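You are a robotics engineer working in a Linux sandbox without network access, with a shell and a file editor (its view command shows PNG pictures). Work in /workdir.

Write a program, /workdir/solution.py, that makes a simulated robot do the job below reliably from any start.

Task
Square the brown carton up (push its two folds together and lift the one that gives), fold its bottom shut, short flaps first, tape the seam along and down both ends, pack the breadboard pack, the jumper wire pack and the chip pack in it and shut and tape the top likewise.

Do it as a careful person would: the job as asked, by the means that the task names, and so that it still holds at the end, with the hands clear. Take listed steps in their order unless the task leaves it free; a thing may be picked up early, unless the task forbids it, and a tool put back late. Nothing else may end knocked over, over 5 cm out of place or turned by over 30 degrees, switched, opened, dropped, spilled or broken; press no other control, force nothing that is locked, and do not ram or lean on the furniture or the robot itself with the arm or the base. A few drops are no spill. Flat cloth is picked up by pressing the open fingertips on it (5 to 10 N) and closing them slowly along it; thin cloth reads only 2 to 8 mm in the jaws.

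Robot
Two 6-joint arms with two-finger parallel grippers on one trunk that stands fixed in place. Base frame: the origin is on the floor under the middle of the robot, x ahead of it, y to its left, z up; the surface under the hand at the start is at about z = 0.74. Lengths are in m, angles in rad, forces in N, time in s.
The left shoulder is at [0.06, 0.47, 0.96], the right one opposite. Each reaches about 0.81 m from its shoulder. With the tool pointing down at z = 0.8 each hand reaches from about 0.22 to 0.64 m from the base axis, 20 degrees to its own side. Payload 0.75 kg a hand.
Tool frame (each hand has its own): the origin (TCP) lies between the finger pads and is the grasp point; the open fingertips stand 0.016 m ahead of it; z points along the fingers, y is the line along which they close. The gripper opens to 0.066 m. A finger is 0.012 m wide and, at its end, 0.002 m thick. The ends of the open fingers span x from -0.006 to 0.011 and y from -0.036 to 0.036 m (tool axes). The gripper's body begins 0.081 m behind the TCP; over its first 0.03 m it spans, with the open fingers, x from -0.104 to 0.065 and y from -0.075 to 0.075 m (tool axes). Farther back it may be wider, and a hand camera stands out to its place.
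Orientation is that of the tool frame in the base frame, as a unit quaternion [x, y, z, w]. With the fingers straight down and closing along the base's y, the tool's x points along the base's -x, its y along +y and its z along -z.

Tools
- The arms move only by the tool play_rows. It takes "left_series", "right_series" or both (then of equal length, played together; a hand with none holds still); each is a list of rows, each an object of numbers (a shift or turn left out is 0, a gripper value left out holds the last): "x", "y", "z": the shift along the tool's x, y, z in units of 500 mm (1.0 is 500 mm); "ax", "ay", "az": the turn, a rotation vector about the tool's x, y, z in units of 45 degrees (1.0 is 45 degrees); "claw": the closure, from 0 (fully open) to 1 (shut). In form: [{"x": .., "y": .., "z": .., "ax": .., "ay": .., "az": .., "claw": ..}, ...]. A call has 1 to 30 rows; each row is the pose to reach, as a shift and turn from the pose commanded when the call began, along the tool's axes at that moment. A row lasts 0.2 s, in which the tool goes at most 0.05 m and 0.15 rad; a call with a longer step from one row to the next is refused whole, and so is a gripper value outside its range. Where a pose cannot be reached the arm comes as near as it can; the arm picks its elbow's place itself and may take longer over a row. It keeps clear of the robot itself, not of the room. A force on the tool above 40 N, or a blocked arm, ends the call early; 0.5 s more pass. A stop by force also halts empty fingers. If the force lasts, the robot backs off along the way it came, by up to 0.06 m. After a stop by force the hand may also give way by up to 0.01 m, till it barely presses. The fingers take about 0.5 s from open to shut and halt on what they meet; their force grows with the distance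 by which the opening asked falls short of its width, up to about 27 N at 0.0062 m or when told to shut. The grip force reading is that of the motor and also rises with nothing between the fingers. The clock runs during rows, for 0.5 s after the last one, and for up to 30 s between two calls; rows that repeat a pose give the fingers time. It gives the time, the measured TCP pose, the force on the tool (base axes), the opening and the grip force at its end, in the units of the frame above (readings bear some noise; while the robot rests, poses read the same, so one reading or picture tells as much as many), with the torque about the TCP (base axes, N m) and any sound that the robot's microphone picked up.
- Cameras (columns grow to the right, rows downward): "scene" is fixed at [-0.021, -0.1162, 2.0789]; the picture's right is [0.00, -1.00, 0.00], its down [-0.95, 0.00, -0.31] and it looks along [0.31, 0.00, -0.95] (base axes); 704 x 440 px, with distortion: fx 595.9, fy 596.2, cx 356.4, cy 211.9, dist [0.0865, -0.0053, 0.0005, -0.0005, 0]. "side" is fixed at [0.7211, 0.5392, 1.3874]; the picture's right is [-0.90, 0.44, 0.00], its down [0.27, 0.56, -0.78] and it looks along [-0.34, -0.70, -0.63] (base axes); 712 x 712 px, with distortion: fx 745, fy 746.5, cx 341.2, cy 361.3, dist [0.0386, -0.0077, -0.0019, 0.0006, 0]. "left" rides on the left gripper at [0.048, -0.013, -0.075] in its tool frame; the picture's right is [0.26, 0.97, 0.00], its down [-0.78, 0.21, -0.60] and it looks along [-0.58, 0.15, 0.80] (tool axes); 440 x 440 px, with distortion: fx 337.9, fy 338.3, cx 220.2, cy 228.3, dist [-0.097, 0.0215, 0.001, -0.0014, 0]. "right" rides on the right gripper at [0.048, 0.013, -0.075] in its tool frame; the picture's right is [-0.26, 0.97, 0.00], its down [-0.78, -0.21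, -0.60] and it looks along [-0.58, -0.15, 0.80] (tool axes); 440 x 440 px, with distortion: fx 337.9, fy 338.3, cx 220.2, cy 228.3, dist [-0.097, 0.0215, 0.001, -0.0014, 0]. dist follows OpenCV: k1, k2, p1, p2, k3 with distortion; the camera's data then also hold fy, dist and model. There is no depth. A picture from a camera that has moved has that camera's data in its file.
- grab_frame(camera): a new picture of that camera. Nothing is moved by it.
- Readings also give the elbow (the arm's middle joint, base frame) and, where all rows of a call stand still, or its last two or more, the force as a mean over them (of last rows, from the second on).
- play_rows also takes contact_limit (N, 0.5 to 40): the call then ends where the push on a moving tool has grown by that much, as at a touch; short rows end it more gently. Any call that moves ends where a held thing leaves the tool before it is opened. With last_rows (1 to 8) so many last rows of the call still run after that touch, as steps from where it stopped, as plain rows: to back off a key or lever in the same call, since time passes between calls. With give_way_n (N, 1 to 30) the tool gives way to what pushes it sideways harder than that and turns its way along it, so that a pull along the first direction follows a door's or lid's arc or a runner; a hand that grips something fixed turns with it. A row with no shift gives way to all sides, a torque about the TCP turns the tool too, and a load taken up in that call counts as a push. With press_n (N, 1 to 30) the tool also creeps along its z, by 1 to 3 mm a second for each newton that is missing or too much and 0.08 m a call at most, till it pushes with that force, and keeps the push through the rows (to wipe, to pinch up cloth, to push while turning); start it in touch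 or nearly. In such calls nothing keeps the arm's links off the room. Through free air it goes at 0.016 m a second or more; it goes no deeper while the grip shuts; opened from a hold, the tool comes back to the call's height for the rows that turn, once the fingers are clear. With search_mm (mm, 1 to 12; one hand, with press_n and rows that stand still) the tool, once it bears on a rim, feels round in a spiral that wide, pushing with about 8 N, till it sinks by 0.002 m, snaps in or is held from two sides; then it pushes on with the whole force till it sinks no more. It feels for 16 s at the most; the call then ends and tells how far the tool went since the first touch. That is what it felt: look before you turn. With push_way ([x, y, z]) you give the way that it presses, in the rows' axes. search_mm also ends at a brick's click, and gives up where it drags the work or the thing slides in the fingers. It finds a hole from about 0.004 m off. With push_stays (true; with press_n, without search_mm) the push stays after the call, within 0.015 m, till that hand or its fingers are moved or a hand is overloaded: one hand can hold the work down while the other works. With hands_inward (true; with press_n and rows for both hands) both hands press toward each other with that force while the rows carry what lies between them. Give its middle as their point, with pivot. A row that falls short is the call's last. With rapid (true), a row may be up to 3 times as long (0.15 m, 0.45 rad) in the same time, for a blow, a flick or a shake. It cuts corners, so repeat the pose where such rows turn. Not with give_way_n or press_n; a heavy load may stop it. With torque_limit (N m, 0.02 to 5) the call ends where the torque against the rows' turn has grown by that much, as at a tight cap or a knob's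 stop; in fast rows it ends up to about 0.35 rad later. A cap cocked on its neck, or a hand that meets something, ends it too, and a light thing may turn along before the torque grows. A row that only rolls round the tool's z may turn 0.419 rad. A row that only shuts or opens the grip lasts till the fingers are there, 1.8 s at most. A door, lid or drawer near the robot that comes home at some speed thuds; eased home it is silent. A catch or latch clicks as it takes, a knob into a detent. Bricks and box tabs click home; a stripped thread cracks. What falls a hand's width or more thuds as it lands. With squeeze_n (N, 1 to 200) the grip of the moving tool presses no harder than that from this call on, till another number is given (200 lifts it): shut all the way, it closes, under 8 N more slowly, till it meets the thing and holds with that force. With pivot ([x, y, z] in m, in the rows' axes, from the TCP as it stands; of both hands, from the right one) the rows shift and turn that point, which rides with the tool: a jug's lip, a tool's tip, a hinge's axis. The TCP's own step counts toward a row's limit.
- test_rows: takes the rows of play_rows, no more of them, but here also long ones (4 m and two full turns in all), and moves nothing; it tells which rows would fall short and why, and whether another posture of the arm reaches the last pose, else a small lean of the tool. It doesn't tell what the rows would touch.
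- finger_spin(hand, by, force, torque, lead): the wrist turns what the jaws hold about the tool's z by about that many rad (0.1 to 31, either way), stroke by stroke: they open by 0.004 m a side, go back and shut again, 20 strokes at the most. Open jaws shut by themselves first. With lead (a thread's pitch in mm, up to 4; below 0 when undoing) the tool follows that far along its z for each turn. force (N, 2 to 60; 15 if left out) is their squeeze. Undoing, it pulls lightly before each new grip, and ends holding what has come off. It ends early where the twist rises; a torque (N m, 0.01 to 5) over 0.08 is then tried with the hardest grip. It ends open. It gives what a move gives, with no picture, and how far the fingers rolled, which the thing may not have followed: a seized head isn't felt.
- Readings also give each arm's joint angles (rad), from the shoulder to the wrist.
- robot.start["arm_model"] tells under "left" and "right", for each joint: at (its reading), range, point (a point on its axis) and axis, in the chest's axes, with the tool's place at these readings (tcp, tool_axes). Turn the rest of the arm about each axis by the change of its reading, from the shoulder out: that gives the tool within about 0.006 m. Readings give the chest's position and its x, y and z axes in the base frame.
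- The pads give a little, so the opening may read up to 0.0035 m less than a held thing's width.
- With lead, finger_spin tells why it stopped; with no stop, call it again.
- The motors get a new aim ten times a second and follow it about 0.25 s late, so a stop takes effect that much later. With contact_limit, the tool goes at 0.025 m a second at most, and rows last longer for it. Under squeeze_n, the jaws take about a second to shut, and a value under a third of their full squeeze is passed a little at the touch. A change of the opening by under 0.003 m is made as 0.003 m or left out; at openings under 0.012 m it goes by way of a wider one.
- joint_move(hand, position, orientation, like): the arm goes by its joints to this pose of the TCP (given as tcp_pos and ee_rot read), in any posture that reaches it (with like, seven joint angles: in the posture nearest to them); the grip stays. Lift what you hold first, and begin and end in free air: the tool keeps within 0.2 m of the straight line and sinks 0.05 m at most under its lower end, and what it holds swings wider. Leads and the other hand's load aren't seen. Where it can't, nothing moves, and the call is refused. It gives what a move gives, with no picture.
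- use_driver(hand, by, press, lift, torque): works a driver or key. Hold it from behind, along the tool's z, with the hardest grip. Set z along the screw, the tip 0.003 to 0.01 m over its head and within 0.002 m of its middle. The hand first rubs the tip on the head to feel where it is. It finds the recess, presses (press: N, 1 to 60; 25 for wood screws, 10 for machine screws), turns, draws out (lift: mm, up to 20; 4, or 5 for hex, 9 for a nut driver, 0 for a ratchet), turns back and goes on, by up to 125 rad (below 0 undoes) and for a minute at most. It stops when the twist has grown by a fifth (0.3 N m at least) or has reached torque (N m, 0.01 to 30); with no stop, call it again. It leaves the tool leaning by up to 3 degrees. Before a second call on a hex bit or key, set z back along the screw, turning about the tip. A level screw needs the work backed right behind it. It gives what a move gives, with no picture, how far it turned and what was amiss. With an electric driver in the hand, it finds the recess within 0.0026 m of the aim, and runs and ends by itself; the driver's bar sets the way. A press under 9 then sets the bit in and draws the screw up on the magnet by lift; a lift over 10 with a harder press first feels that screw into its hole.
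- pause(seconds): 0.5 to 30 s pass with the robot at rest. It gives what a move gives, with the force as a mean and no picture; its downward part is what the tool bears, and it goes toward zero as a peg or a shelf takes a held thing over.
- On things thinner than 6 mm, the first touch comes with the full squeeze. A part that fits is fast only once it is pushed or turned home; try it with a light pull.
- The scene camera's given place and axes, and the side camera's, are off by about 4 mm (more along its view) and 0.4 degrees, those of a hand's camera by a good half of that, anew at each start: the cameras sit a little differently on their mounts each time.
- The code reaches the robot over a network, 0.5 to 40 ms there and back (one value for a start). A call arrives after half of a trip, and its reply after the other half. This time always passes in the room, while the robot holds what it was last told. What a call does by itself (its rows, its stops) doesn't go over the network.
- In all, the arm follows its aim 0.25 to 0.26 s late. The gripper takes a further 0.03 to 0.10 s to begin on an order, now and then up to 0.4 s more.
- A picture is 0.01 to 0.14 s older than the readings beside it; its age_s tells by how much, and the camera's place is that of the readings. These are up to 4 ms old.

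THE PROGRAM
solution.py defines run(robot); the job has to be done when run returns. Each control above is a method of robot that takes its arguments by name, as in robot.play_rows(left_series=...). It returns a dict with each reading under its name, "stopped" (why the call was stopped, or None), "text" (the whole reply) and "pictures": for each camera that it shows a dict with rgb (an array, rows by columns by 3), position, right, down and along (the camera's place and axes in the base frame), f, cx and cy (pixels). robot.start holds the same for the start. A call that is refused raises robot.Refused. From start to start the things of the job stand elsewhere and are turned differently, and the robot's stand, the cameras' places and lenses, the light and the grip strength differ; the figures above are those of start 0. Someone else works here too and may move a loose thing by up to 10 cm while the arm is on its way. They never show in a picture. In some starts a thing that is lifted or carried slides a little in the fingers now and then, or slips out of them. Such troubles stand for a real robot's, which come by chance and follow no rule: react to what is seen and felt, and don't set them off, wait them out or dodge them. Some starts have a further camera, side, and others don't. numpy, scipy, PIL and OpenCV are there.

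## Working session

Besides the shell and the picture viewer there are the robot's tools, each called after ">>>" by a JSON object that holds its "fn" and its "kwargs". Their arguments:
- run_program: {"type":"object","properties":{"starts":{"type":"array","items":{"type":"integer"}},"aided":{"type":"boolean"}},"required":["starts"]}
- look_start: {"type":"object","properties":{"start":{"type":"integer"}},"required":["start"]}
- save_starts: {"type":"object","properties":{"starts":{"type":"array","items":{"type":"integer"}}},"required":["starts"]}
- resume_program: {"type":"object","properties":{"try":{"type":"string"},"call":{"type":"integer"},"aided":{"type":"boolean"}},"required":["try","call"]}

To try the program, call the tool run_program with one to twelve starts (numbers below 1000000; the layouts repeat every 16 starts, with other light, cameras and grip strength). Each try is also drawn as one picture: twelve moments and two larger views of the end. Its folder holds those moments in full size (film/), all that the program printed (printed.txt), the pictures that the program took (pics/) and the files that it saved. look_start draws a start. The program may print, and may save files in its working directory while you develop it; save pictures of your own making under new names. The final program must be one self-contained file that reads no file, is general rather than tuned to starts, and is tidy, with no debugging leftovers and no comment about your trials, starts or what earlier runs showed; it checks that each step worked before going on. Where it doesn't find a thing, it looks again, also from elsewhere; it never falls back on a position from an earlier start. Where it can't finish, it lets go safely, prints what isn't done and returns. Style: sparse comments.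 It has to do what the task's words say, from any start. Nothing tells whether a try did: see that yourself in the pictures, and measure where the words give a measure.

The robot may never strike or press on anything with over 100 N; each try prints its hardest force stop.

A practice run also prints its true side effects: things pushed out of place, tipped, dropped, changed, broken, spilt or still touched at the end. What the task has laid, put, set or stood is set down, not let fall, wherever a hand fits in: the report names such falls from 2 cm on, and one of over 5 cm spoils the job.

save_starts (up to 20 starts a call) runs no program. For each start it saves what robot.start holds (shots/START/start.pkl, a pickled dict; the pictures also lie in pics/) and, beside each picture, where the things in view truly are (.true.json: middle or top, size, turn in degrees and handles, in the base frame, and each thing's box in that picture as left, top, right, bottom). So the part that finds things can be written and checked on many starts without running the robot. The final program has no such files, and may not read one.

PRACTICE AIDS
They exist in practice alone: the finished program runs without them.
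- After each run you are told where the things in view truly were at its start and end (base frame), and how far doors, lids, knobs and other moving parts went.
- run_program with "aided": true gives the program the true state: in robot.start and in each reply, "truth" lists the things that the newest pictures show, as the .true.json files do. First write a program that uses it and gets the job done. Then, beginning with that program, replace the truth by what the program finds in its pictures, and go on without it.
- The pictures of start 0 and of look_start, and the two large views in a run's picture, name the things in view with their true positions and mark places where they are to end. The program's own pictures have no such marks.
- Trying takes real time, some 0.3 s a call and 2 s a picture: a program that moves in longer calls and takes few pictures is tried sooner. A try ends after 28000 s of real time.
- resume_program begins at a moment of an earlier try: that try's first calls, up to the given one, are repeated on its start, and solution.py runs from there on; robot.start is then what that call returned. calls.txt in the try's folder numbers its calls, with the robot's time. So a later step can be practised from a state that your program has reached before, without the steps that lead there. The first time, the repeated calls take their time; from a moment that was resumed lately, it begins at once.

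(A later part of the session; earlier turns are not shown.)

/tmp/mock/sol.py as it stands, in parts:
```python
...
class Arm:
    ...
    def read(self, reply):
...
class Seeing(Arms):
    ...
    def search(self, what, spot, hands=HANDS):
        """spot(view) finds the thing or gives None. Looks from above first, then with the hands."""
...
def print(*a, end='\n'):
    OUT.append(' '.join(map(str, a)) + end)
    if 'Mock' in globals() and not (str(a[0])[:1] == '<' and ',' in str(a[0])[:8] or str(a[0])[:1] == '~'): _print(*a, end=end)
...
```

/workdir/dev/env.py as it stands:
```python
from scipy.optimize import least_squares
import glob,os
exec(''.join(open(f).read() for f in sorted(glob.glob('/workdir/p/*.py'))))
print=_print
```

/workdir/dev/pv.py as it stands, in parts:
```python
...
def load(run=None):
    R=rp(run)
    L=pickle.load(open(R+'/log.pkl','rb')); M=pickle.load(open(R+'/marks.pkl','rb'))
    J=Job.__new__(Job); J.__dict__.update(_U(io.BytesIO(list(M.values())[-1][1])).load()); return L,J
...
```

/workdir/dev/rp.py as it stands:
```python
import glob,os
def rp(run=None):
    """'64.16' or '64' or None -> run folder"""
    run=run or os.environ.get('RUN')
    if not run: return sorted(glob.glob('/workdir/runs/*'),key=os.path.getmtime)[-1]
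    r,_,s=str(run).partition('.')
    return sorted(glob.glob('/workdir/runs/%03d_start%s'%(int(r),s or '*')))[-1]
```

>>> {"fn": "run_program", "kwargs": {"starts": [20,21,23,24,25,26], "aided": true}}

```text
start 20: the program ran to its end; ended at 868 s after 611 calls; force stops 0; side effects: none; picture: runs/072_start20/film.png
truly, at the start (base frame, m): brown carton middle [0.365, -0.11, 0.742], turned -90.0 degrees; breadboard pack middle [0.568, 0.031, 0.75], turned -20.0 degrees; brown carton inside top [0.32, -0.11, 0.813], turned -90.0 degrees; jumper wire pack middle [0.395, 0.143, 0.753], turned -43.0 degrees; chip pack middle [0.402, 0.057, 0.752], turned -173.0 degrees; brown carton back wall middle [0.365, -0.25, 0.751], turned to 178.0 degrees (shut 90.0, open 0.0); brown carton back bottom flap middle [0.279, -0.25, 0.751], turned to 0.0 degrees (shut 90.0, open 0.0); brown carton back top flap middle [0.451, -0.25, 0.751], turned to 0.0 degrees (shut 90.0, open 0.0); brown carton left wall middle [0.365, -0.08, 0.748], turned to 2.0 degrees (shut 90.0, open 0.0); brown carton left bottom flap middle [0.283, -0.08, 0.748], turned to 0.0 degrees (shut 90.0, open 0.0); brown carton front bottom flap middle [0.279, -0.11, 0.742], turned to 0.0 degrees (shut 90.0, open 0.0); brown carton left top flap middle [0.447, -0.08, 0.748], turned to 0.0 degrees (shut 90.0, open 0.0); brown carton front top flap middle [0.451, -0.11, 0.742], turned to 0.0 degrees (shut 90.0, open 0.0); red tape gun middle [0.414, -0.461, 0.769], turned 10.0 degrees; red meter lead middle [0.57, 0.408, 0.806]; black meter lead middle [0.577, 0.406, 0.806]
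truly, at the end (base frame, m): brown carton middle [0.396, -0.123, 0.792], turned -60.0 degrees; breadboard pack middle [0.353, -0.151, 0.754], turned 31.0 degrees; brown carton inside top [0.334, -0.159, 0.748], turned -60.0 degrees; jumper wire pack middle [0.342, -0.158, 0.777], turned 30.0 degrees; chip pack middle [0.336, -0.163, 0.801], turned -148.0 degrees; brown carton right top flap middle [0.368, -0.22, 0.839], turned to 90.0 degrees (shut 90.0, open 0.0); brown carton back top flap middle [0.306, -0.183, 0.843], turned to 90.2 degrees (shut 90.0, open 0.0); red tape gun middle [0.423, -0.465, 0.769], turned 10.0 degrees; brown carton right wall middle [0.387, -0.25, 0.792], turned to 87.2 degrees (shut 90.0, open 0.0); brown carton back wall middle [0.276, -0.201, 0.792], turned to 92.8 degrees (shut 90.0, open 0.0); brown carton front top flap middle [0.366, -0.141, 0.843], turned to 90.3 degrees (shut 90.0, open 0.0); brown carton left top flap middle [0.304, -0.104, 0.839], turned to 90.0 degrees (shut 90.0, open 0.0); brown carton back bottom flap middle [0.306, -0.183, 0.742], turned to 90.0 degrees (shut 90.0, open 0.0); red meter lead middle [0.57, 0.408, 0.806]; brown carton left wall middle [0.285, -0.074, 0.792], turned to 87.2 degrees (shut 90.0, open 0.0); black meter lead middle [0.577, 0.406, 0.806]
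truly, parts that move: brown carton back wall turns from 90 (shut) to 0 (open) degrees: 178 at the start, 45 to 178 on the way, 92.8 at the end; brown carton back bottom flap turns from 90 (shut) to 0 (open) degrees: 0 at the start, -0.3 to 90.3 on the way, 90 at the end; brown carton back top flap turns from 90 (shut) to 0 (open) degrees: 0 at the start, -0.9 to 90.4 on the way, 90.2 at the end; brown carton left wall turns from 90 (shut) to 0 (open) degrees: 2 at the start, 2 to 135 on the way, 87.2 at the end; brown carton left bottom flap turns from 90 (shut) to 0 (open) degrees: 0 at the start, 0 to 132.7 on the way, 89.7 at the end; brown carton front bottom flap turns from 90 (shut) to 0 (open) degrees: 0 at the start, -0.9 to 90.3 on the way, 90 at the end; brown carton left top flap turns from 90 (shut) to 0 (open) degrees: 0 at the start, 0 to 133 on the way, 90 at the end; brown carton front top flap turns from 90 (shut) to 0 (open) degrees: 0 at the start, -4.7 to 90.4 on the way, 90.3 at the end

start 21: the program ran to its end; ended at 2460 s after 1868 calls; force stops 0; side effects: none; picture: runs/072_start21/film.png
truly, at the start (base frame, m): brown carton middle [0.49, -0.099, 0.742], turned -86.0 degrees; breadboard pack middle [0.521, 0.138, 0.75], turned -119.0 degrees; brown carton inside top [0.445, -0.103, 0.813], turned -86.0 degrees; jumper wire pack middle [0.341, 0.159, 0.753], turned 166.0 degrees; chip pack middle [0.329, 0.044, 0.752], turned -71.0 degrees; brown carton back bottom flap middle [0.414, -0.245, 0.751], turned to 0.0 degrees (shut 90.0, open 0.0); brown carton back wall middle [0.5, -0.239, 0.751], turned to 178.0 degrees (shut 90.0, open 0.0); brown carton front bottom flap middle [0.404, -0.106, 0.742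], turned to 0.0 degrees (shut 90.0, open 0.0); brown carton left bottom flap middle [0.405, -0.076, 0.748], turned to 0.0 degrees (shut 90.0, open 0.0); brown carton back top flap middle [0.586, -0.232, 0.751], turned to 0.0 degrees (shut 90.0, open 0.0); brown carton left wall middle [0.487, -0.069, 0.748], turned to 2.0 degrees (shut 90.0, open 0.0); red tape gun middle [0.494, -0.435, 0.769], turned 28.0 degrees; brown carton front top flap middle [0.576, -0.093, 0.742], turned to 0.0 degrees (shut 90.0, open 0.0); brown carton left top flap middle [0.57, -0.063, 0.748], turned to 0.0 degrees (shut 90.0, open 0.0)
truly, at the end (base frame, m): brown carton middle [0.283, -0.148, 0.861], turned -55.0 degrees; breadboard pack middle [0.377, 0.561, 0.81], turned -180.0 degrees; brown carton inside top [0.342, -0.107, 0.906], turned -55.0 degrees; jumper wire pack middle [0.374, 0.477, 0.813], turned 180.0 degrees; chip pack middle [0.373, 0.391, 0.812], turned 1.0 degrees; brown carton right bottom flap middle [0.382, -0.162, 0.908], turned to 90.0 degrees (shut 90.0, open 0.0); brown carton left wall middle [0.285, -0.025, 0.861], turned to 88.1 degrees (shut 90.0, open 0.0); brown carton front bottom flap middle [0.312, -0.127, 0.912], turned to 90.3 degrees (shut 90.0, open 0.0); brown carton left bottom flap middle [0.304, -0.055, 0.908], turned to 90.0 degrees (shut 90.0, open 0.0); brown carton right wall middle [0.402, -0.192, 0.861], turned to 88.1 degrees (shut 90.0, open 0.0); red tape gun middle [0.501, -0.436, 0.769], turned 28.0 degrees; brown carton left top flap middle [0.285, -0.025, 0.779], turned to -0.0 degrees (shut 90.0, open 0.0); brown carton back bottom flap middle [0.374, -0.089, 0.912], turned to 90.3 degrees (shut 90.0, open 0.0); brown carton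 right top flap middle [0.402, -0.192, 0.779], turned to 0.0 degrees (shut 90.0, open 0.0); brown carton front top flap middle [0.283, -0.148, 0.775], turned to 0.0 degrees (shut 90.0, open 0.0); brown carton back wall middle [0.403, -0.069, 0.861], turned to 91.9 degrees (shut 90.0, open 0.0)
truly, parts that move: brown carton back bottom flap turns from 90 (shut) to 0 (open) degrees: 0 at the start, -0.4 to 90.4 on the way, 90.3 at the end; brown carton back wall turns from 90 (shut) to 0 (open) degrees: 178 at the start, 45 to 178 on the way, 91.9 at the end; brown carton front bottom flap turns from 90 (shut) to 0 (open) degrees: 0 at the start, -0.6 to 90.4 on the way, 90.3 at the end; brown carton left bottom flap turns from 90 (shut) to 0 (open) degrees: 0 at the start, 0 to 135.8 on the way, 90 at the end; brown carton back top flap turns from 90 (shut) to 0 (open) degrees: 0 at the start, -1.8 to 5 on the way, 1 at the end; brown carton left wall turns from 90 (shut) to 0 (open) degrees: 2 at the start, 2 to 135 on the way, 88.1 at the end; brown carton front top flap turns from 90 (shut) to 0 (open) degrees: 0 at the start, -4.8 to 6.9 on the way, 0 at the end; brown carton left top flap turns from 90 (shut) to 0 (open) degrees: 0 at the start, 0 to 0 on the way, -0 at the end
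!!@291 the tape does not take [('start_strip', 1609)]
!!@333 the tape does not take [('start_strip', 1609)]
!!@372 the tape does not take [('start_strip', 1609)]
!!@414 the tape does not take [('start_strip', 1609)]
!!@456 the tape does not take [('start_strip', 1609)]
!!@469 the strip could not be begun [('seal', 1730)]
!!@534 the tape does not take [('start_strip', 1609)]
!!@576 the tape does not take [('start_strip', 1609)]

start 23: the program ran to its end; ended at 539 s after 376 calls; force stops 0; side effects: kit gun is still touched; picture: runs/072_start23/film.png
truly, at the start (base frame, m): brown carton middle [0.362, -0.149, 0.742], turned -113.0 degrees; breadboard pack middle [0.525, -0.008, 0.75], turned -11.0 degrees; brown carton inside top [0.321, -0.132, 0.813], turned -113.0 degrees; jumper wire pack middle [0.411, 0.019, 0.753], turned -162.0 degrees; chip pack middle [0.388, 0.096, 0.752], turned 8.0 degrees; brown carton back top flap middle [0.386, -0.312, 0.751], turned to 0.0 degrees (shut 90.0, open 0.0); brown carton front top flap middle [0.441, -0.184, 0.742], turned to 0.0 degrees (shut 90.0, open 0.0); brown carton left top flap middle [0.45, -0.154, 0.748], turned to 0.0 degrees (shut 90.0, open 0.0); brown carton back wall middle [0.306, -0.278, 0.751], turned to 178.0 degrees (shut 90.0, open 0.0); brown carton left wall middle [0.374, -0.122, 0.748], turned to 2.0 degrees (shut 90.0, open 0.0); red tape gun middle [0.499, -0.485, 0.769], turned 15.0 degrees; brown carton back bottom flap middle [0.227, -0.244, 0.751], turned to 0.0 degrees (shut 90.0, open 0.0); brown carton front bottom flap middle [0.283, -0.115, 0.742], turned to 0.0 degrees (shut 90.0, open 0.0); brown carton left bottom flap middle [0.298, -0.089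, 0.748], turned to 0.0 degrees (shut 90.0, open 0.0); carton leaflet middle [0.824, -0.302, 0.873], turned -80.0 degrees
truly, at the end (base frame, m): brown carton middle [0.283, -0.158, 0.861], turned -59.0 degrees; breadboard pack middle [0.377, 0.563, 0.81], turned 0.0 degrees; brown carton inside top [0.345, -0.121, 0.906], turned -59.0 degrees; jumper wire pack middle [0.373, 0.476, 0.813], turned 179.0 degrees; chip pack middle [0.371, 0.39, 0.812], turned 0.0 degrees; red tape gun middle [0.115, 0.045, 1.165], turned -44.0 degrees; brown carton back bottom flap middle [0.379, -0.107, 0.912], turned to 90.3 degrees (shut 90.0, open 0.0); brown carton left bottom flap middle [0.312, -0.067, 0.908], turned to 89.9 degrees (shut 90.0, open 0.0); brown carton front bottom flap middle [0.314, -0.14, 0.912], turned to 90.2 degrees (shut 90.0, open 0.0); brown carton back wall middle [0.41, -0.089, 0.861], turned to 92.3 degrees (shut 90.0, open 0.0); brown carton left wall middle [0.294, -0.036, 0.861], turned to 87.7 degrees (shut 90.0, open 0.0); brown carton right bottom flap middle [0.381, -0.18, 0.908], turned to 89.9 degrees (shut 90.0, open 0.0); brown carton right wall middle [0.399, -0.211, 0.861], turned to 87.7 degrees (shut 90.0, open 0.0); brown carton back top flap middle [0.409, -0.089, 0.775], turned to 1.3 degrees (shut 90.0, open 0.0); brown carton left top flap middle [0.294, -0.036, 0.779], turned to 0.0 degrees (shut 90.0, open 0.0); brown carton front top flap middle [0.283, -0.158, 0.775], turned to 0.0 degrees (shut 90.0, open 0.0)
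truly, parts that move: brown carton back top flap turns from 90 (shut) to 0 (open) degrees: 0 at the start, -0.9 to 4.6 on the way, 1.3 at the end; brown carton front top flap turns from 90 (shut) to 0 (open) degrees: 0 at the start, -2.5 to 6.2 on the way, 0 at the end; brown carton left top flap turns from 90 (shut) to 0 (open) degrees: 0 at the start, 0 to 0 on the way, 0 at the end; brown carton back wall turns from 90 (shut) to 0 (open) degrees: 178 at the start, 45 to 178 on the way, 92.3 at the end; brown carton left wall turns from 90 (shut) to 0 (open) degrees: 2 at the start, 2 to 135 on the way, 87.7 at the end; brown carton back bottom flap turns from 90 (shut) to 0 (open) degrees: 0 at the start, -0.7 to 90.4 on the way, 90.3 at the end; brown carton front bottom flap turns from 90 (shut) to 0 (open) degrees: 0 at the start, -0.4 to 90.3 on the way, 90.2 at the end; brown carton left bottom flap turns from 90 (shut) to 0 (open) degrees: 0 at the start, 0 to 135.5 on the way, 89.9 at the end
!!@275 a move was stopped: stopped in row 10 (right hand): the held thing lef [('start_strip', 1600), ('take_gun', 1460), ('swing', 374)]
!!@364 a move was stopped: stopped in row 4 (right hand): the arm was blocked [('seal', 1728), ('end_strip', 1632), ('roll', 1574)]
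snap!!@372 it found no way there; nothing moved [('retreat', 1853), ('retreat', 1658), ('travel', 382), ('call', 1788), ('call', 67), ('_answer', 53)]
EXC Refused('it found no way there; nothing moved') [('<lambda>', 1863), ('close', 1734), ('until', 1679), ('attempt', 1674), ('retreat', 1853), ('ret

start 24: the program ran to its end; ended at 751 s after 564 calls; force stops 1, the hardest at 43 N; side effects: kit gun is still touched; picture: runs/072_start24/film.png
truly, at the start (base frame, m): brown carton middle [0.365, -0.11, 0.742], turned -90.0 degrees; breadboard pack middle [0.532, 0.141, 0.75], turned 54.0 degrees; brown carton inside top [0.32, -0.11, 0.813], turned -90.0 degrees; jumper wire pack middle [0.375, 0.053, 0.753], turned -129.0 degrees; chip pack middle [0.423, 0.187, 0.752], turned 165.0 degrees; brown carton back top flap middle [0.451, -0.25, 0.751], turned to 0.0 degrees (shut 90.0, open 0.0); brown carton back wall middle [0.365, -0.25, 0.751], turned to 178.0 degrees (shut 90.0, open 0.0); brown carton back bottom flap middle [0.279, -0.25, 0.751], turned to 0.0 degrees (shut 90.0, open 0.0); red tape gun middle [0.414, -0.461, 0.769], turned 10.0 degrees; brown carton front top flap middle [0.451, -0.11, 0.742], turned to 0.0 degrees (shut 90.0, open 0.0); brown carton left top flap middle [0.447, -0.08, 0.748], turned to 0.0 degrees (shut 90.0, open 0.0); brown carton left wall middle [0.365, -0.08, 0.748], turned to 2.0 degrees (shut 90.0, open 0.0); brown carton front bottom flap middle [0.279, -0.11, 0.742], turned to 0.0 degrees (shut 90.0, open 0.0); brown carton left bottom flap middle [0.283, -0.08, 0.748], turned to 0.0 degrees (shut 90.0, open 0.0); carton leaflet middle [0.799, -0.2, 0.873], turned -90.0 degrees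; red meter lead middle [0.57, 0.408, 0.806]
truly, at the end (base frame, m): brown carton middle [0.278, -0.125, 0.861], turned -65.0 degrees; breadboard pack middle [0.373, 0.563, 0.81], turned 0.0 degrees; brown carton inside top [0.343, -0.094, 0.906], turned -65.0 degrees; jumper wire pack middle [0.373, 0.477, 0.813], turned 179.0 degrees; chip pack middle [0.37, 0.391, 0.812], turned 180.0 degrees; red tape gun middle [0.151, 0.039, 1.166], turned -45.0 degrees; brown carton back bottom flap middle [0.379, -0.084, 0.912], turned to 90.3 degrees (shut 90.0, open 0.0); brown carton left bottom flap middle [0.315, -0.038, 0.908], turned to 90.0 degrees (shut 90.0, open 0.0); brown carton front bottom flap middle [0.311, -0.109, 0.912], turned to 90.1 degrees (shut 90.0, open 0.0); brown carton back wall middle [0.411, -0.069, 0.861], turned to 92.8 degrees (shut 90.0, open 0.0); brown carton left wall middle [0.301, -0.005, 0.861], turned to 87.2 degrees (shut 90.0, open 0.0); brown carton right bottom flap middle [0.375, -0.156, 0.908], turned to 90.0 degrees (shut 90.0, open 0.0); brown carton right wall middle [0.388, -0.189, 0.861], turned to 87.2 degrees (shut 90.0, open 0.0); brown carton back top flap middle [0.41, -0.069, 0.775], turned to 1.8 degrees (shut 90.0, open 0.0); brown carton left top flap middle [0.301, -0.005, 0.779], turned to 0.0 degrees (shut 90.0, open 0.0); brown carton front top flap middle [0.279, -0.124, 0.775], turned to 0.2 degrees (shut 90.0, open 0.0)
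truly, parts that move: brown carton back top flap turns from 90 (shut) to 0 (open) degrees: 0 at the start, -0.6 to 6.5 on the way, 1.8 at the end; brown carton back wall turns from 90 (shut) to 0 (open) degrees: 178 at the start, 45 to 178 on the way, 92.8 at the end; brown carton back bottom flap turns from 90 (shut) to 0 (open) degrees: 0 at the start, -0.6 to 90.3 on the way, 90.3 at the end; brown carton front top flap turns from 90 (shut) to 0 (open) degrees: 0 at the start, -4.9 to 6.3 on the way, 0.2 at the end; brown carton left top flap turns from 90 (shut) to 0 (open) degrees: 0 at the start, 0 to 0 on the way, 0 at the end; brown carton left wall turns from 90 (shut) to 0 (open) degrees: 2 at the start, 2 to 135 on the way, 87.2 at the end; brown carton front bottom flap turns from 90 (shut) to 0 (open) degrees: 0 at the start, -0.7 to 90.4 on the way, 90.1 at the end; brown carton left bottom flap turns from 90 (shut) to 0 (open) degrees: 0 at the start, 0 to 130.9 on the way, 90 at the end
!!@66 a move was stopped: stopped in row 7 (left hand): the held thing left  [('set_aside', 986), ('pick', 929)]
!!@85 a move was stopped: stopped in row 6 (left hand): the held thing left  [('set_aside', 986), ('pick', 929)]
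!!@327 a move was stopped: stopped in row 9 (right hand): the held thing left [('start_strip', 1600), ('take_gun', 1460), ('swing', 374)]
NOTE@351 right hand out of reach, approached as far as the arm can: row 3 (row 3: the arm can't take that pose from this posture; short by 0.023 m an
!!@351 a move was stopped: out of reach [('start_strip', 1600), ('take_gun', 1460), ('swing', 374)]
NOTE@352 right hand out of reach, approached as far as the arm can: row 1 (row 1: the arm can't take that pose from this posture; short by 0.02 m and
!!@352 it found no way there; nothing moved [('retreat', 1853), ('retreat', 1658), ('travel', 382), ('call', 1788), ('call', 67), ('_answer', 53)]
!!@398 the tape does not take [('start_strip', 1609)]

start 25: the program ran to its end; ended at 1013 s after 693 calls; force stops 0; side effects: none; picture: runs/072_start25/film.png
truly, at the start (base frame, m): brown carton middle [0.391, -0.126, 0.742], turned -111.0 degrees; breadboard pack middle [0.5, 0.091, 0.75], turned 93.0 degrees; brown carton inside top [0.349, -0.11, 0.813], turned -111.0 degrees; jumper wire pack middle [0.336, 0.135, 0.753], turned 163.0 degrees; chip pack middle [0.281, 0.057, 0.752], turned 18.0 degrees; brown carton left bottom flap middle [0.324, -0.069, 0.748], turned to 0.0 degrees (shut 90.0, open 0.0); brown carton back wall middle [0.341, -0.257, 0.751], turned to 178.0 degrees (shut 90.0, open 0.0); brown carton back bottom flap middle [0.261, -0.226, 0.751], turned to 0.0 degrees (shut 90.0, open 0.0); brown carton back top flap middle [0.422, -0.287, 0.751], turned to 0.0 degrees (shut 90.0, open 0.0); brown carton front bottom flap middle [0.31, -0.095, 0.742], turned to 0.0 degrees (shut 90.0, open 0.0); brown carton left wall middle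 [0.401, -0.098, 0.748], turned to 2.0 degrees (shut 90.0, open 0.0); brown carton right top flap middle [0.408, -0.314, 0.744], turned to -0.0 degrees (shut 90.0, open 0.0); brown carton front top flap middle [0.472, -0.156, 0.742], turned to 0.0 degrees (shut 90.0, open 0.0); brown carton left top flap middle [0.479, -0.127, 0.748], turned to 0.0 degrees (shut 90.0, open 0.0); carton leaflet middle [0.669, -0.104, 0.873], turned -86.0 degrees; red tape gun middle [0.434, -0.502, 0.769], turned 10.0 degrees
truly, at the end (base frame, m): brown carton middle [0.391, -0.119, 0.792], turned -64.0 degrees; breadboard pack middle [0.348, -0.143, 0.754], turned -152.0 degrees; brown carton inside top [0.327, -0.15, 0.748], turned -64.0 degrees; jumper wire pack middle [0.337, -0.147, 0.777], turned -153.0 degrees; chip pack middle [0.335, -0.148, 0.801], turned 27.0 degrees; brown carton right top flap middle [0.356, -0.212, 0.839], turned to 90.0 degrees (shut 90.0, open 0.0); brown carton back top flap middle [0.297, -0.17, 0.843], turned to 90.2 degrees (shut 90.0, open 0.0); brown carton right wall middle [0.372, -0.244, 0.792], turned to 87.7 degrees (shut 90.0, open 0.0); red tape gun middle [0.445, -0.509, 0.769], turned 11.0 degrees; brown carton back wall middle [0.265, -0.186, 0.792], turned to 92.3 degrees (shut 90.0, open 0.0); brown carton front top flap middle [0.359, -0.134, 0.843], turned to 90.3 degrees (shut 90.0, open 0.0); brown carton left top flap middle [0.3, -0.092, 0.839], turned to 90.0 degrees (shut 90.0, open 0.0); brown carton back bottom flap middle [0.297, -0.17, 0.742], turned to 90.0 degrees (shut 90.0, open 0.0); brown carton left wall middle [0.283, -0.061, 0.792], turned to 87.7 degrees (shut 90.0, open 0.0); red meter lead middle [0.57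, 0.408, 0.806]; black meter lead middle [0.577, 0.406, 0.806]
truly, parts that move: brown carton left bottom flap turns from 90 (shut) to 0 (open) degrees: 0 at the start, 0 to 131.5 on the way, 89.7 at the end; brown carton back wall turns from 90 (shut) to 0 (open) degrees: 178 at the start, 45 to 178 on the way, 92.3 at the end; brown carton back bottom flap turns from 90 (shut) to 0 (open) degrees: 0 at the start, -0.3 to 90.4 on the way, 90 at the end; brown carton back top flap turns from 90 (shut) to 0 (open) degrees: 0 at the start, -0.9 to 90.3 on the way, 90.2 at the end; brown carton front bottom flap turns from 90 (shut) to 0 (open) degrees: 0 at the start, -0.6 to 90.3 on the way, 90 at the end; brown carton left wall turns from 90 (shut) to 0 (open) degrees: 2 at the start, 2 to 135 on the way, 87.7 at the end; brown carton right top flap turns from 90 (shut) to 0 (open) degrees: -0 at the start, -0 to 131.2 on the way, 90 at the end; brown carton front top flap turns from 90 (shut) to 0 (open) degrees: 0 at the start, -1.1 to 90.3 on the way, 90.3 at the end
!!@65 the fingers missed the jumper wire pack [('set_aside', 986), ('pick', 927)]

start 26: the program ran to its end; ended at 903 s after 624 calls; force stops 0; side effects: none; picture: runs/072_start26/film.png
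truly, at the start (base frame, m): brown carton middle [0.346, -0.127, 0.742], turned -67.0 degrees; breadboard pack middle [0.536, 0.042, 0.75], turned -59.0 degrees; brown carton inside top [0.305, -0.145, 0.813], turned -67.0 degrees; jumper wire pack middle [0.419, 0.071, 0.753], turned 63.0 degrees; chip pack middle [0.269, 0.081, 0.752], turned 109.0 degrees; brown carton back wall middle [0.402, -0.256, 0.751], turned to 178.0 degrees (shut 90.0, open 0.0); brown carton back top flap middle [0.481, -0.221, 0.751], turned to 0.0 degrees (shut 90.0, open 0.0); brown carton back bottom flap middle [0.323, -0.29, 0.751], turned to 0.0 degrees (shut 90.0, open 0.0); red tape gun middle [0.468, -0.469, 0.769], turned 9.0 degrees; brown carton left wall middle [0.334, -0.099, 0.748], turned to 2.0 degrees (shut 90.0, open 0.0); brown carton front top flap middle [0.426, -0.093, 0.742], turned to 0.0 degrees (shut 90.0, open 0.0); brown carton front bottom flap middle [0.267, -0.161, 0.742], turned to 0.0 degrees (shut 90.0, open 0.0); brown carton left top flap middle [0.41, -0.067, 0.748], turned to 0.0 degrees (shut 90.0, open 0.0); brown carton left bottom flap middle [0.259, -0.132, 0.748], turned to 0.0 degrees (shut 90.0, open 0.0)
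truly, at the end (base frame, m): brown carton middle [0.394, -0.124, 0.792], turned -65.0 degrees; breadboard pack middle [0.349, -0.148, 0.754], turned 27.0 degrees; brown carton inside top [0.329, -0.154, 0.748], turned -65.0 degrees; jumper wire pack middle [0.339, -0.153, 0.777], turned 25.0 degrees; chip pack middle [0.332, -0.155, 0.802], turned -155.0 degrees; brown carton right top flap middle [0.357, -0.218, 0.839], turned to 90.0 degrees (shut 90.0, open 0.0); brown carton back top flap middle [0.299, -0.175, 0.843], turned to 90.2 degrees (shut 90.0, open 0.0); brown carton right wall middle [0.373, -0.249, 0.792], turned to 87.3 degrees (shut 90.0, open 0.0); brown carton back wall middle [0.267, -0.19, 0.792], turned to 92.7 degrees (shut 90.0, open 0.0); red tape gun middle [0.479, -0.472, 0.769], turned 6.0 degrees; brown carton front top flap middle [0.362, -0.139, 0.843], turned to 90.3 degrees (shut 90.0, open 0.0); brown carton left top flap middle [0.304, -0.096, 0.839], turned to 90.0 degrees (shut 90.0, open 0.0); brown carton back bottom flap middle [0.299, -0.175, 0.742], turned to 90.0 degrees (shut 90.0, open 0.0); brown carton left wall middle [0.288, -0.064, 0.792], turned to 87.3 degrees (shut 90.0, open 0.0); red meter lead middle [0.57, 0.408, 0.806]; black meter lead middle [0.577, 0.406, 0.806]
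truly, parts that move: brown carton back wall turns from 90 (shut) to 0 (open) degrees: 178 at the start, 45 to 178 on the way, 92.7 at the end; brown carton back top flap turns from 90 (shut) to 0 (open) degrees: 0 at the start, -1.3 to 90.4 on the way, 90.2 at the end; brown carton back bottom flap turns from 90 (shut) to 0 (open) degrees: 0 at the start, -0.6 to 90.3 on the way, 90 at the end; brown carton left wall turns from 90 (shut) to 0 (open) degrees: 2 at the start, 2 to 135 on the way, 87.3 at the end; brown carton front top flap turns from 90 (shut) to 0 (open) degrees: 0 at the start, -3.4 to 90.4 on the way, 90.3 at the end; brown carton front bottom flap turns from 90 (shut) to 0 (open) degrees: 0 at the start, -0.6 to 90.4 on the way, 90 at the end; brown carton left top flap turns from 90 (shut) to 0 (open) degrees: 0 at the start, 0 to 131.4 on the way, 90 at the end; brown carton left bottom flap turns from 90 (shut) to 0 (open) degrees: 0 at the start, 0 to 132.1 on the way, 89.7 at the end
NOTE@322 right hand out of reach, approached as far as the arm can: row 3 (row 3: the arm can't take that pose from this posture; short by 0.008 m an
!!@322 a move was stopped: out of reach [('seal', 1728), ('end_strip', 1635), ('return_gun', 1477), ('rest', 663), ('swing', 374)]
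```

```bash
cd /workdir; sed -n '/== close/,$p' runs/072_start21/dev.txt | head -36 | cut -c1-150; head -2 runs/072_start21/dev.txt;  sed -n '/== close /,$p' runs/072_start20/dev.txt | head -12 | cut -c1-150
```

```text
== close 225
    90,90,90,90:1021 39,80,36,80:1248 4,70,-3,70:1379 36,75,-3,75:1470 n537 0.97
[bottom] 347,-121 y34 s94 90,90,90,90 T0.00 err -1,2,0 <@263> bbf=90 btf=4 fbf=90 ftf=-2 lbf=90 lw=87 rbf=90 | 287,-160,861 y-56 t90 
<gun@266> ('521,-409', 'y29 s1') true 494,-435,769 y28 t0 err 0,-1
<-146,-49,18@281> ro 8,-152,-42 sl 0,1,0 e 6,-4,11 P -0,-1,3 | 0,-1,-1 34
<-124,-48,11@282> ro -1,-123,-52 sl -1,0,-1 e -0,-0,-0 P -4,-2,4 | 0,-1,-1 34
<-116,-48,10@283> ro 0,-117,-53 sl -0,1,1 e -1,4,-1 P -3,3,3 | 0,-1,-1 34
<-113,-48,10@284> ro 0,-117,-51 sl -0,1,2 e -1,2,0 P 4,3,5 | 0,-1,-1 34
<-110,-48,10@285> ro 2,-117,-52 sl -1,1,1 e 1,-1,-1 P 2,4,6 | 0,-1,-1 34
<-107,-48,10@286> ro 2,-117,-51 sl 1,1,2 e 1,-0,0 P 3,4,5 | 0,-1,-1 34
<-104,-48,10@287> ro 2,-117,-51 sl 0,1,3 e -0,-1,1 P 3,6,6 | 0,-1,-1 34
<-101,-48,10@288> ro 2,-117,-49 sl -1,1,4 e 2,-1,2 P 0,5,2 | 0,-1,-1 34
<-98,-48,10@289> ro 5,-117,-50 sl 1,2,4 e 1,-2,2 P 1,5,2 | 0,-1,-1 34
<-146,-40,18@290> ro 5,-151,-49 sl 1,2,1 e -2,1,-4 P -3,-0,4 | 0,-1,-1 34
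Trying again: the tape does not take.
!!@291 the tape does not take [('start_strip', 1609)]
<gun@307> ('527,-411', 'y30 s1') true 500,-437,769 y30 t0 err 1,-2
<-146,-49,18@323> ro 4,-150,-46 sl -1,1,-0 e 4,-4,7 P 1,0,4 | -1,-3,-1 34
<-124,-48,11@324> ro -2,-124,-51 sl -1,0,-1 e 1,-1,1 P 0,1,6 | -1,-3,-1 34
<-116,-48,10@325> ro -2,-119,-50 sl -0,0,1 e 0,1,2 P -1,4,6 | -1,-3,-1 34
<-113,-48,10@326> ro 2,-118,-48 sl -0,1,1 e 2,1,3 P -0,3,4 | -1,-3,-1 34
<-110,-48,10@327> ro 0,-119,-50 sl 0,1,2 e 0,-1,1 P -0,5,3 | -1,-3,-1 34
<-107,-48,10@328> ro -0,-117,-53 sl 0,1,3 e -2,0,-2 P 3,5,5 | -1,-3,-1 34
<-104,-48,10@329> ro 1,-118,-53 sl 1,1,4 e -1,-1,-2 P 3,5,5 | -1,-3,-1 34
<-101,-48,10@330> ro 1,-118,-52 sl 0,1,4 e 0,-3,-1 P 0,6,5 | -1,-3,-1 34
<-98,-48,10@331> ro 1,-119,-52 sl 0,1,5 e -0,-3,-1 P 2,6,5 | -1,-3,-1 34
<-146,-40,18@332> ro 4,-146,-44 sl 1,2,1 e -0,5,0 P -5,-1,3 | -1,-3,-1 34
Trying again: the tape does not take.
!!@333 the tape does not take [('start_strip', 1609)]
<gun@349> ('528,-409', 'y29 s1') true 500,-435,769 y29 t0 err 1,-2
<-146,-49,18@362> ro 1,-147,-44 sl 0,0,-0 e 2,-1,8 P 0,1,2 | 1,-3,-1 34
<-124,-48,11@363> ro -2,-125,-50 sl -1,1,-1 e -1,-2,0 P -1,1,6 | 1,-3,-1 34
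<-116,-48,10@364> ro 3,-120,-48 sl -1,1,2 e 4,4,2 P -0,4,6 | 1,-3,-1 34
<-113,-48,10@365> ro 1,-119,-49 sl -2,1,2 e 1,2,1 P -1,2,4 | 1,-3,-1 34
<-110,-48,10@366> ro 5,-119,-49 sl 1,2,2 e 1,-1,2 P 0,5,4 | 1,-3,-1 34
<-107,-48,10@367> ro 5,-119,-50 sl 1,2,2 e 1,-3,1 P 2,4,4 | 1,-3,-1 34
== cal 0
cal -0,0,-0,1,1,1 -0,-0,-0,0,1,-2
== close 219
    90,90,90,90:804 42,80,41,80:886 42,75,-3,75:1138 5,70,-1,70:1685 n437 0.97
[bottom] 346,-117 y34 s92 90,90,90,90 T0.00 err -2,2,-0 <@261> bbf=90 btf=6 fbf=90 ftf=-5 lbf=90 lw=87 rbf=90 | 287,-156,861 y-56 t90 
<gun@264> ('450,-445', 'y10 s1') true 414,-461,769 y10 t0 err 2,-2
<-146,-49,18@280> ro 3,-150,-43 sl -0,1,0 e 3,-2,6 P 1,-0,2 | 1,-2,-1 34
<-124,-48,11@281> ro 3,-128,-47 sl 1,1,0 e 1,-2,1 P -1,-0,5 | 1,-2,-1 34
~<-116,-48,10@282> ro 3,-119,-47 sl -0,1,1 e 2,0,1 P 0,4,5 | 1,-2,-1 34
<-110,-46,10@283> ro 2,-117,-45 sl -1,1,2 e -1,0,1 P 3,5,6 | 1,-2,-1 34
~<-110,-29,12@284> ro 3,-117,-31 sl 0,1,2 e 0,2,-2 P -1,5,6 | 1,-2,-1 34
~<-110,-10,14@285> ro 2,-118,-10 sl -0,1,3 e -0,2,-1 P -1,5,5 | 1,-2,-1 34
<-118,22,18@286> ro 7,-125,26 sl 1,1,1 e 2,-4,5 P -1,0,6 | 1,-2,-1 34
<-96,22,18@287> ro 4,-99,20 sl -1,1,0 e 0,-1,-1 P 2,2,6 | 1,-2,-1 34
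```

```bash
cd /workdir && grep -n "^~\|^\[bottom\|snap\|begun" runs/072_start21/dev.txt | cut -c1-130 | head -40; tail -3 runs/072_start21/dev.txt | cut -c1-200; python3 - <<'EOF'
exec(open('/workdir/dev/pv.py').read())
for a in ('72.20','72.21','72.23','72.24','72.25','72.26'):
    L,J=load(a); print(a,[ (e[2]['right_grip_force'],e[2]['right_width']) for e in L if e[0]=='move' and 0.018<e[2]['right_width']<0.036][3])
EOF
```

```text
15:[bottom] 342,-81 y-1 s89 0,2,2,0 T0.00 err 0,-1,-1 <@206> lw=90 | 270,-80,861 y-90 t90 
18:[bottom] 339,-84 y0 s92 0,71,2,71 T0.00 err 1,1,-1 <@225> lbf=69 lw=88 rbf=66 | 266,-83,861 y-89 t90 
21:[bottom] 347,-121 y34 s94 90,90,90,90 T0.00 err -1,2,0 <@263> bbf=90 btf=4 fbf=90 ftf=-2 lbf=90 lw=87 rbf=90 | 287,-160,861 y-5
87:Trying again: the strip could not be begun.
88:!!@469 the strip could not be begun [('seal', 1730)]
90:[bottom] 341,-109 y34 s94 45,80,43,79 T0.00 err 1,0,0 <@482> bbf=53 fbf=53 lbf=89 lw=87 rbf=89 | 279,-147,861 y-56 t90 
92:[bottom] 344,-120 y35 s94 90,90,90,90 T0.00 err -0,0,0 <@507> bbf=90 btf=4 fbf=90 ftf=-4 lbf=90 lw=88 rbf=90 | 284,-159,861 y-5
149:Trying again: the strip could not be begun.
150:!!@693 the strip could not be begun [('seal', 1730)]
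152:[bottom] 342,-109 y35 s94 53,80,46,79 T0.00 err 1,-1,-0 <@706> bbf=53 fbf=53 lbf=89 lw=88 rbf=89 | 280,-147,861 y-55 t90 
154:[bottom] 346,-120 y35 s94 90,90,90,90 T0.00 err -1,1,0 <@731> bbf=90 btf=3 fbf=90 ftf=-3 lbf=90 lw=87 rbf=90 | 286,-160,861 y-
220:Trying again: the strip could not be begun.
221:!!@931 the strip could not be begun [('seal', 1730)]
223:[bottom] 340,-105 y34 s94 53,80,35,80 T0.00 err 1,-1,-1 <@944> bbf=53 fbf=53 lbf=89 lw=87 rbf=89 | 278,-143,861 y-55 t90 
225:[bottom] 345,-117 y36 s94 90,90,90,90 T0.00 err -1,1,-0 <@969> bbf=90 btf=3 fbf=90 ftf=-4 lbf=90 lw=88 rbf=90 | 286,-158,861 y
280:Trying again: the strip could not be begun.
281:!!@1290 the strip could not be begun [('seal', 1730)]
283:[bottom] 341,-106 y35 s94 41,80,43,80 T0.00 err 0,1,-0 <@1303> bbf=53 fbf=53 lbf=89 lw=87 rbf=89 | 280,-145,861 y-55 t90 
285:[bottom] 344,-115 y36 s94 90,90,90,90 T0.00 err -1,0,-0 <@1328> bbf=90 btf=5 fbf=90 ftf=-4 lbf=90 lw=88 rbf=90 | 285,-155,861 
325:~<-104,-48,10@1824> ro 5,-120,-49 sl -0,2,4 e -1,-2,0 P 3,5,4 | -0,-5,-1 35
328:~<-100,-10,14@1827> ro 6,-121,-11 sl 1,2,7 e -0,2,-2 P -1,5,7 | -0,-5,-1 35
331:~<-96,12,16@1830> ro 6,-95,13 sl -2,2,1 e 3,5,3 P -2,-1,-5 | -0,-5,-1 35
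332:~<-45,12,14@1831> ro 1,-57,12 sl -0,0,1 e 1,-8,2 P 1,2,-6 | -0,-5,-1 35
333:~~<30,12,16@1836> ro 0,21,11 sl 0,-0,1 e 1,-4,2 P 2,3,-8 | 0,-1,-1 35
334:~~<98,12,24@1837> ro -2,80,11 sl -1,-0,4 e -0,-4,-2 P 2,3,-5 | 0,-1,-1 35
343:snap~<101,-11,70@1846> ro -9,115,-37 sl 3,-3,-8 e 0,2,-1 P -4,-13,4 | 0,-1,-1 35
349:snap<144,70,15@1852> ro 2,159,67 sl -1,2,-4 e -1,3,2 P -3,-5,2 | 0,-1,-1 35
351:[bottom] 344,-108 y35 s94 80,90,90,90 T0.83 err 1,0,-0 <@1868> bbf=90 fbf=90 lbf=90 lw=88 rbf=90 | 283,-148,861 y-55 t90 
    80,90,90,90:1420 26,82,32,80:1587 27,77,-2,75:2122 -1,67,10,70:2485 n686 0.96
[bottom] 344,-108 y35 s94 80,90,90,90 T0.83 err 1,0,-0 <@1868> bbf=90 fbf=90 lbf=90 lw=88 rbf=90 | 283,-148,861 y-55 t90 
EXC Trouble('the tape does not cover the seam and both ends') [('<lambda>', 1863), ('close', 1734), ('until', 1683)] call 1868
72.20 (0.0, 0.0194)
72.21 (22.8, 0.0217)
72.23 (0.1, 0.0195)
72.24 (22.1, 0.0218)
72.25 (27.0, 0.0218)
72.26 (0.0, 0.0195)
```

```bash
cd /workdir && sed -n '318,350p' runs/072_start21/dev.txt | cut -c1-100; for s in 20 23 24 25 26; do echo $s; grep -A3 "^~<-1[01].,-48" runs/072_start$s/dev.txt | cut -c1-90; done
```

```text
<gun@1802> ('470,-439', 'y29 s1') true 443,-466,769 y28 t0 err 1,-1
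<-146,-49,18@1818> ro 7,-148,-39 sl -0,1,-0 e 4,-3,11 P -0,0,4 | -0,-5,-1 35
<-124,-48,11@1819> ro 4,-123,-48 sl -1,1,-0 e 0,0,1 P 1,-1,5 | -0,-5,-1 35
<-116,-48,10@1820> ro 7,-122,-48 sl 0,2,1 e 3,-0,2 P 1,4,4 | -0,-5,-1 35
<-113,-48,10@1821> ro 7,-121,-47 sl 2,1,2 e 3,1,2 P -2,4,2 | -0,-5,-1 35
<-110,-48,10@1822> ro 5,-121,-50 sl 0,2,3 e -1,0,1 P 1,4,3 | -0,-5,-1 35
<-107,-48,10@1823> ro 5,-121,-49 sl 1,2,4 e -1,-1,1 P 2,5,4 | -0,-5,-1 35
~<-104,-48,10@1824> ro 5,-120,-49 sl -0,2,4 e -1,-2,0 P 3,5,4 | -0,-5,-1 35
<-100,-46,10@1825> ro 4,-120,-50 sl 1,2,6 e -2,2,-2 P 2,7,6 | -0,-5,-1 35
<-100,-29,12@1826> ro 5,-120,-34 sl 1,2,6 e -2,1,-4 P -1,5,7 | -0,-5,-1 35
~<-100,-10,14@1827> ro 6,-121,-11 sl 1,2,7 e -0,2,-2 P -1,5,7 | -0,-5,-1 35
<-118,22,18@1828> ro 9,-127,25 sl 1,3,1 e 1,-5,6 P -1,1,6 | -0,-5,-1 35
<-96,22,18@1829> ro 9,-99,20 sl 2,3,1 e -0,1,1 P 2,0,5 | -0,-5,-1 35
~<-96,12,16@1830> ro 6,-95,13 sl -2,2,1 e 3,5,3 P -2,-1,-5 | -0,-5,-1 35
~<-45,12,14@1831> ro 1,-57,12 sl -0,0,1 e 1,-8,2 P 1,2,-6 | -0,-5,-1 35
~~<30,12,16@1836> ro 0,21,11 sl 0,-0,1 e 1,-4,2 P 2,3,-8 | 0,-1,-1 35
~~<98,12,24@1837> ro -2,80,11 sl -1,-0,4 e -0,-4,-2 P 2,3,-5 | 0,-1,-1 35
<112,16,50@1838> ro -6,112,8 sl 0,0,0 e -5,3,-5 P 3,5,5 | 0,-1,-1 35
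<120,-4,70@1839> ro 1,116,-8 sl 1,1,-0 e 0,-1,1 P 3,6,6 | 0,-1,-1 35
<120,-11,70@1840> ro 1,117,-14 sl -0,1,-1 e -0,-1,2 P -2,-4,4 | 0,-1,-1 35
<116,-11,70@1841> ro 1,115,-18 sl 0,1,-2 e -0,-1,1 P -0,-3,3 | 0,-1,-1 35
<113,-11,70@1842> ro -0,115,-22 sl 1,-0,-4 e 1,-1,3 P 1,2,4 | 0,-1,-1 35
<110,-11,70@1843> ro -5,115,-33 sl 2,-1,-6 e -1,-2,-2 P -4,-10,4 | 0,-1,-1 35
<107,-11,70@1844> ro -8,116,-38 sl 3,-3,-7 e -0,-1,-4 P -4,-11,4 | 0,-1,-1 35
<104,-11,70@1845> ro -8,115,-38 sl 3,-3,-7 e 0,0,-3 P -4,-12,5 | 0,-1,-1 35
snap~<101,-11,70@1846> ro -9,115,-37 sl 3,-3,-8 e 0,2,-1 P -4,-13,4 | 0,-1,-1 35
<101,-32,67@1847> ro -8,115,-54 sl 3,-3,-8 e -1,0,3 P -4,-10,5 | 0,-1,-1 35
<101,-52,62@1848> ro -9,116,-79 sl 3,-3,-9 e 0,-2,-1 P -3,-9,5 | 0,-1,-1 35
<130,-47,60@1849> ro -9,151,-66 sl 3,-3,-8 e -0,5,4 P 3,6,3 | 0,-1,-1 35
<144,-20,50@1850> ro -9,165,-49 sl 3,-3,-8 e -0,1,-9 P -3,-6,3 | 0,-1,-1 35
<144,20,36@1851> ro -5,168,6 sl 3,-2,-8 e 2,1,-0 P -4,-6,4 | 0,-1,-1 35
snap<144,70,15@1852> ro 2,159,67 sl -1,2,-4 e -1,3,2 P -3,-5,2 | 0,-1,-1 35
    80,90,90,90:1420 26,82,32,80:1587 27,77,-2,75:2122 -1,67,10,70:2485 n686 0.96
20
~<-116,-48,10@282> ro 3,-119,-47 sl -0,1,1 e 2,0,1 P 0,4,5 | 1,-2,-1 34
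<-110,-46,10@283> ro 2,-117,-45 sl -1,1,2 e -1,0,1 P 3,5,6 | 1,-2,-1 34
~<-110,-29,12@284> ro 3,-117,-31 sl 0,1,2 e 0,2,-2 P -1,5,6 | 1,-2,-1 34
~<-110,-10,14@285> ro 2,-118,-10 sl -0,1,3 e -0,2,-1 P -1,5,5 | 1,-2,-1 34
--
~<-116,-48,10@568> ro -2,-116,-48 sl -1,0,0 e 0,2,1 P -1,4,3 | -1,-2,0 28
<-110,-46,10@569> ro -1,-118,-48 sl -2,-0,2 e 2,1,-0 P 2,5,4 | -1,-2,0 28
~<-110,-29,12@570> ro 1,-117,-32 sl -0,1,3 e -1,3,-2 P -1,4,6 | -1,-2,0 28
~<-110,-10,14@571> ro 1,-117,-12 sl -0,1,3 e -0,3,-0 P -2,4,6 | -1,-2,0 28
23
~<-116,-48,10@339> ro -1,-121,-48 sl -2,0,1 e 1,0,1 P -2,3,5 | -1,-6,-1 31
<-110,-46,10@340> ro -2,-122,-46 sl -2,-0,5 e 1,5,1 P 3,5,5 | -1,-6,-1 31
~<-110,-29,12@341> ro -1,-121,-31 sl -0,0,4 e -1,5,-2 P -0,4,6 | -1,-6,-1 31
~<-110,-10,14@342> ro -1,-121,-12 sl -0,0,5 e -1,5,-1 P -1,4,7 | -1,-6,-1 31
24
~<-116,-48,10@539> ro -7,-113,-50 sl -1,-1,-0 e -2,2,1 P 1,4,3 | -2,0,-1 24
<-110,-46,10@540> ro -4,-116,-49 sl -0,-1,4 e 1,6,1 P 2,5,5 | -2,0,-1 24
<-110,-29,12@541> ro -5,-114,-32 sl -1,-1,4 e 0,8,-0 P 3,4,7 | -2,0,-1 24
<-110,-10,14@542> ro -6,-114,-12 sl -1,-1,3 e -0,8,-0 P 1,5,6 | -2,0,-1 24
25
~<-116,-48,10@292> ro -1,-118,-47 sl -1,-0,1 e 2,2,2 P -4,4,4 | -1,-1,-1 34
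<-110,-46,10@293> ro 0,-117,-46 sl 0,1,3 e -0,3,1 P -0,6,6 | -1,-1,-1 34
~<-110,-29,12@294> ro 2,-117,-32 sl -0,1,3 e 1,3,-2 P -1,5,7 | -1,-1,-1 34
~<-110,-10,14@295> ro 1,-116,-10 sl 0,1,3 e 0,3,-0 P -1,4,6 | -1,-1,-1 34
--
~<-116,-48,10@356> ro -1,-115,-48 sl 0,0,1 e -1,4,-0 P -3,3,5 | -2,1,-1 33
<-110,-46,10@357> ro 2,-115,-44 sl -1,1,2 e 2,3,2 P 2,5,7 | -2,1,-1 33
~<-110,-29,12@358> ro 2,-114,-31 sl 0,1,2 e 2,3,-2 P -1,5,7 | -2,1,-1 33
<-110,-10,14@359> ro -1,-114,-9 sl -0,0,2 e -0,4,-0 P -1,4,6 | -2,1,-1 33
--
~<-107,-48,10@649> ro 7,-117,-49 sl 0,2,2 e 0,-1,0 P 1,5,6 | -2,-2,0 25
<-103,-46,10@650> ro 6,-117,-48 sl -2,2,4 e -1,2,-2 P 1,5,5 | -2,-2,0 25
~<-103,-29,12@651> ro 6,-117,-30 sl -2,2,5 e -1,3,-1 P -0,5,7 | -2,-2,0 25
~<-103,-10,14@652> ro 9,-116,-11 sl 1,3,4 e -0,3,-1 P -1,5,7 | -2,-2,0 25
26
~<-110,-48,10@290> ro 14,-119,-49 sl -1,3,1 e 1,-2,1 P 1,4,3 | 2,-1,-1 31
<-106,-46,10@291> ro 14,-117,-49 sl 1,3,2 e -1,-1,-2 P 3,7,5 | 2,-1,-1 31
~<-106,-29,12@292> ro 15,-117,-32 sl 1,3,3 e -0,1,-2 P 0,6,6 | 2,-1,-1 31
~<-106,-10,14@293> ro 14,-117,-12 sl 1,3,3 e -0,1,-1 P -1,5,6 | 2,-1,-1 31
--
~<-116,-48,10@582> ro 4,-119,-49 sl 1,1,1 e 0,1,0 P 2,5,4 | -1,-2,0 24
<-110,-46,10@583> ro 4,-118,-49 sl 0,1,2 e 1,-0,-1 P 2,6,5 | -1,-2,0 24
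~<-110,-29,12@584> ro 8,-118,-32 sl 1,2,2 e 1,2,-2 P -1,4,7 | -1,-2,0 24
~<-110,-10,14@585> ro 5,-118,-10 sl -1,2,3 e -0,2,2 P -2,4,7 | -1,-2,0 24
```

```bash
cd /workdir && cat > dev/stick.py <<'EOF'
import re,glob,sys
for f in sorted(sum([glob.glob(f'/workdir/runs/{int(a):03d}_*/dev.txt') for a in sys.argv[1:]],[])):
    L=open(f).read().split('\n'); sh=None; out=[]
    for i,l in enumerate(L):
        m=re.match(r'\[(\w+)\] \S+ y(\S+) s(\d+).*err (\S+).*lw=(\d+)',l)
        if m: sh=(m[1][0],int(m[3]),180-int(m[5]))
        if l.startswith('<-124,-48'):
            k=next((k for k in range(1,8) if L[i+k].startswith('~<') and ',-48,' in L[i+k]),None)
            j=i+(k or 3); m=re.search(r'ro (\S+?),.* sl (\S+?),',L[j])
            up=''.join('~' if L[j+d][0]=='~' else '.' for d in (2,3)) if k else ''
            e=next((d for d in range(j,min(j+25,len(L))) if '<120,-11' in L[d]),None) if k else None
            end=e and next((d for d in range(1,8) if '~' in L[e+d].split('<')[0]),None)
            out.append(f'{sh} k={k}{up} v{m and m[1]} slx{m and m[2]} end={end}')
    print(f.split('/')[-2],*out[:4],sep='\n   ')
EOF
python3 dev/stick.py 64 72
```

```text
064_start16
064_start17
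   ('b', 94, 93) k=1~. v-3 slx-1 end=1
064_start18
   ('b', 94, 92) k=1.. v-1 slx-1 end=2
   ('b', 94, 92) k=None v18 slx-1 end=None
   ('b', 94, 92) k=2~. v3 slx-2 end=1
   ('t', 88, 92) k=2~. v-1 slx0 end=2
064_start19
   ('b', 91, 89) k=1.. v0 slx-1 end=1
   ('b', 90, 89) k=5~. v4 slx-1 end=1
   ('t', 89, 89) k=1.. v-1 slx-1 end=2
   ('t', 89, 89) k=1.. v8 slx-1 end=1
072_start20
   ('b', 92, 93) k=1~~ v3 slx-0 end=1
   ('t', 87, 93) k=1~~ v-2 slx-1 end=3
072_start21
   ('b', 94, 93) k=None v2 slx-1 end=None
   ('b', 94, 93) k=None v0 slx0 end=None
   ('b', 94, 93) k=None v5 slx1 end=None
   ('b', 94, 93) k=None v1 slx-2 end=None
072_start23
   ('b', 93, 93) k=1~~ v-1 slx-2 end=5
072_start24
   ('b', 93, 92) k=None v4 slx-0 end=None
   ('b', 93, 92) k=None v5 slx-2 end=None
   ('b', 93, 92) k=7.~ v8 slx1 end=None
   ('b', 91, 93) k=1.. v-7 slx-1 end=None
072_start25
   ('b', 93, 92) k=1~~ v-1 slx-1 end=1
   ('b', 93, 92) k=1~. v-1 slx0 end=3
   ('t', 87, 92) k=4~~ v7 slx0 end=2
072_start26
   ('b', 94, 93) k=3~~ v14 slx-1 end=1
   ('t', 86, 93) k=1~~ v4 slx1 end=1
```

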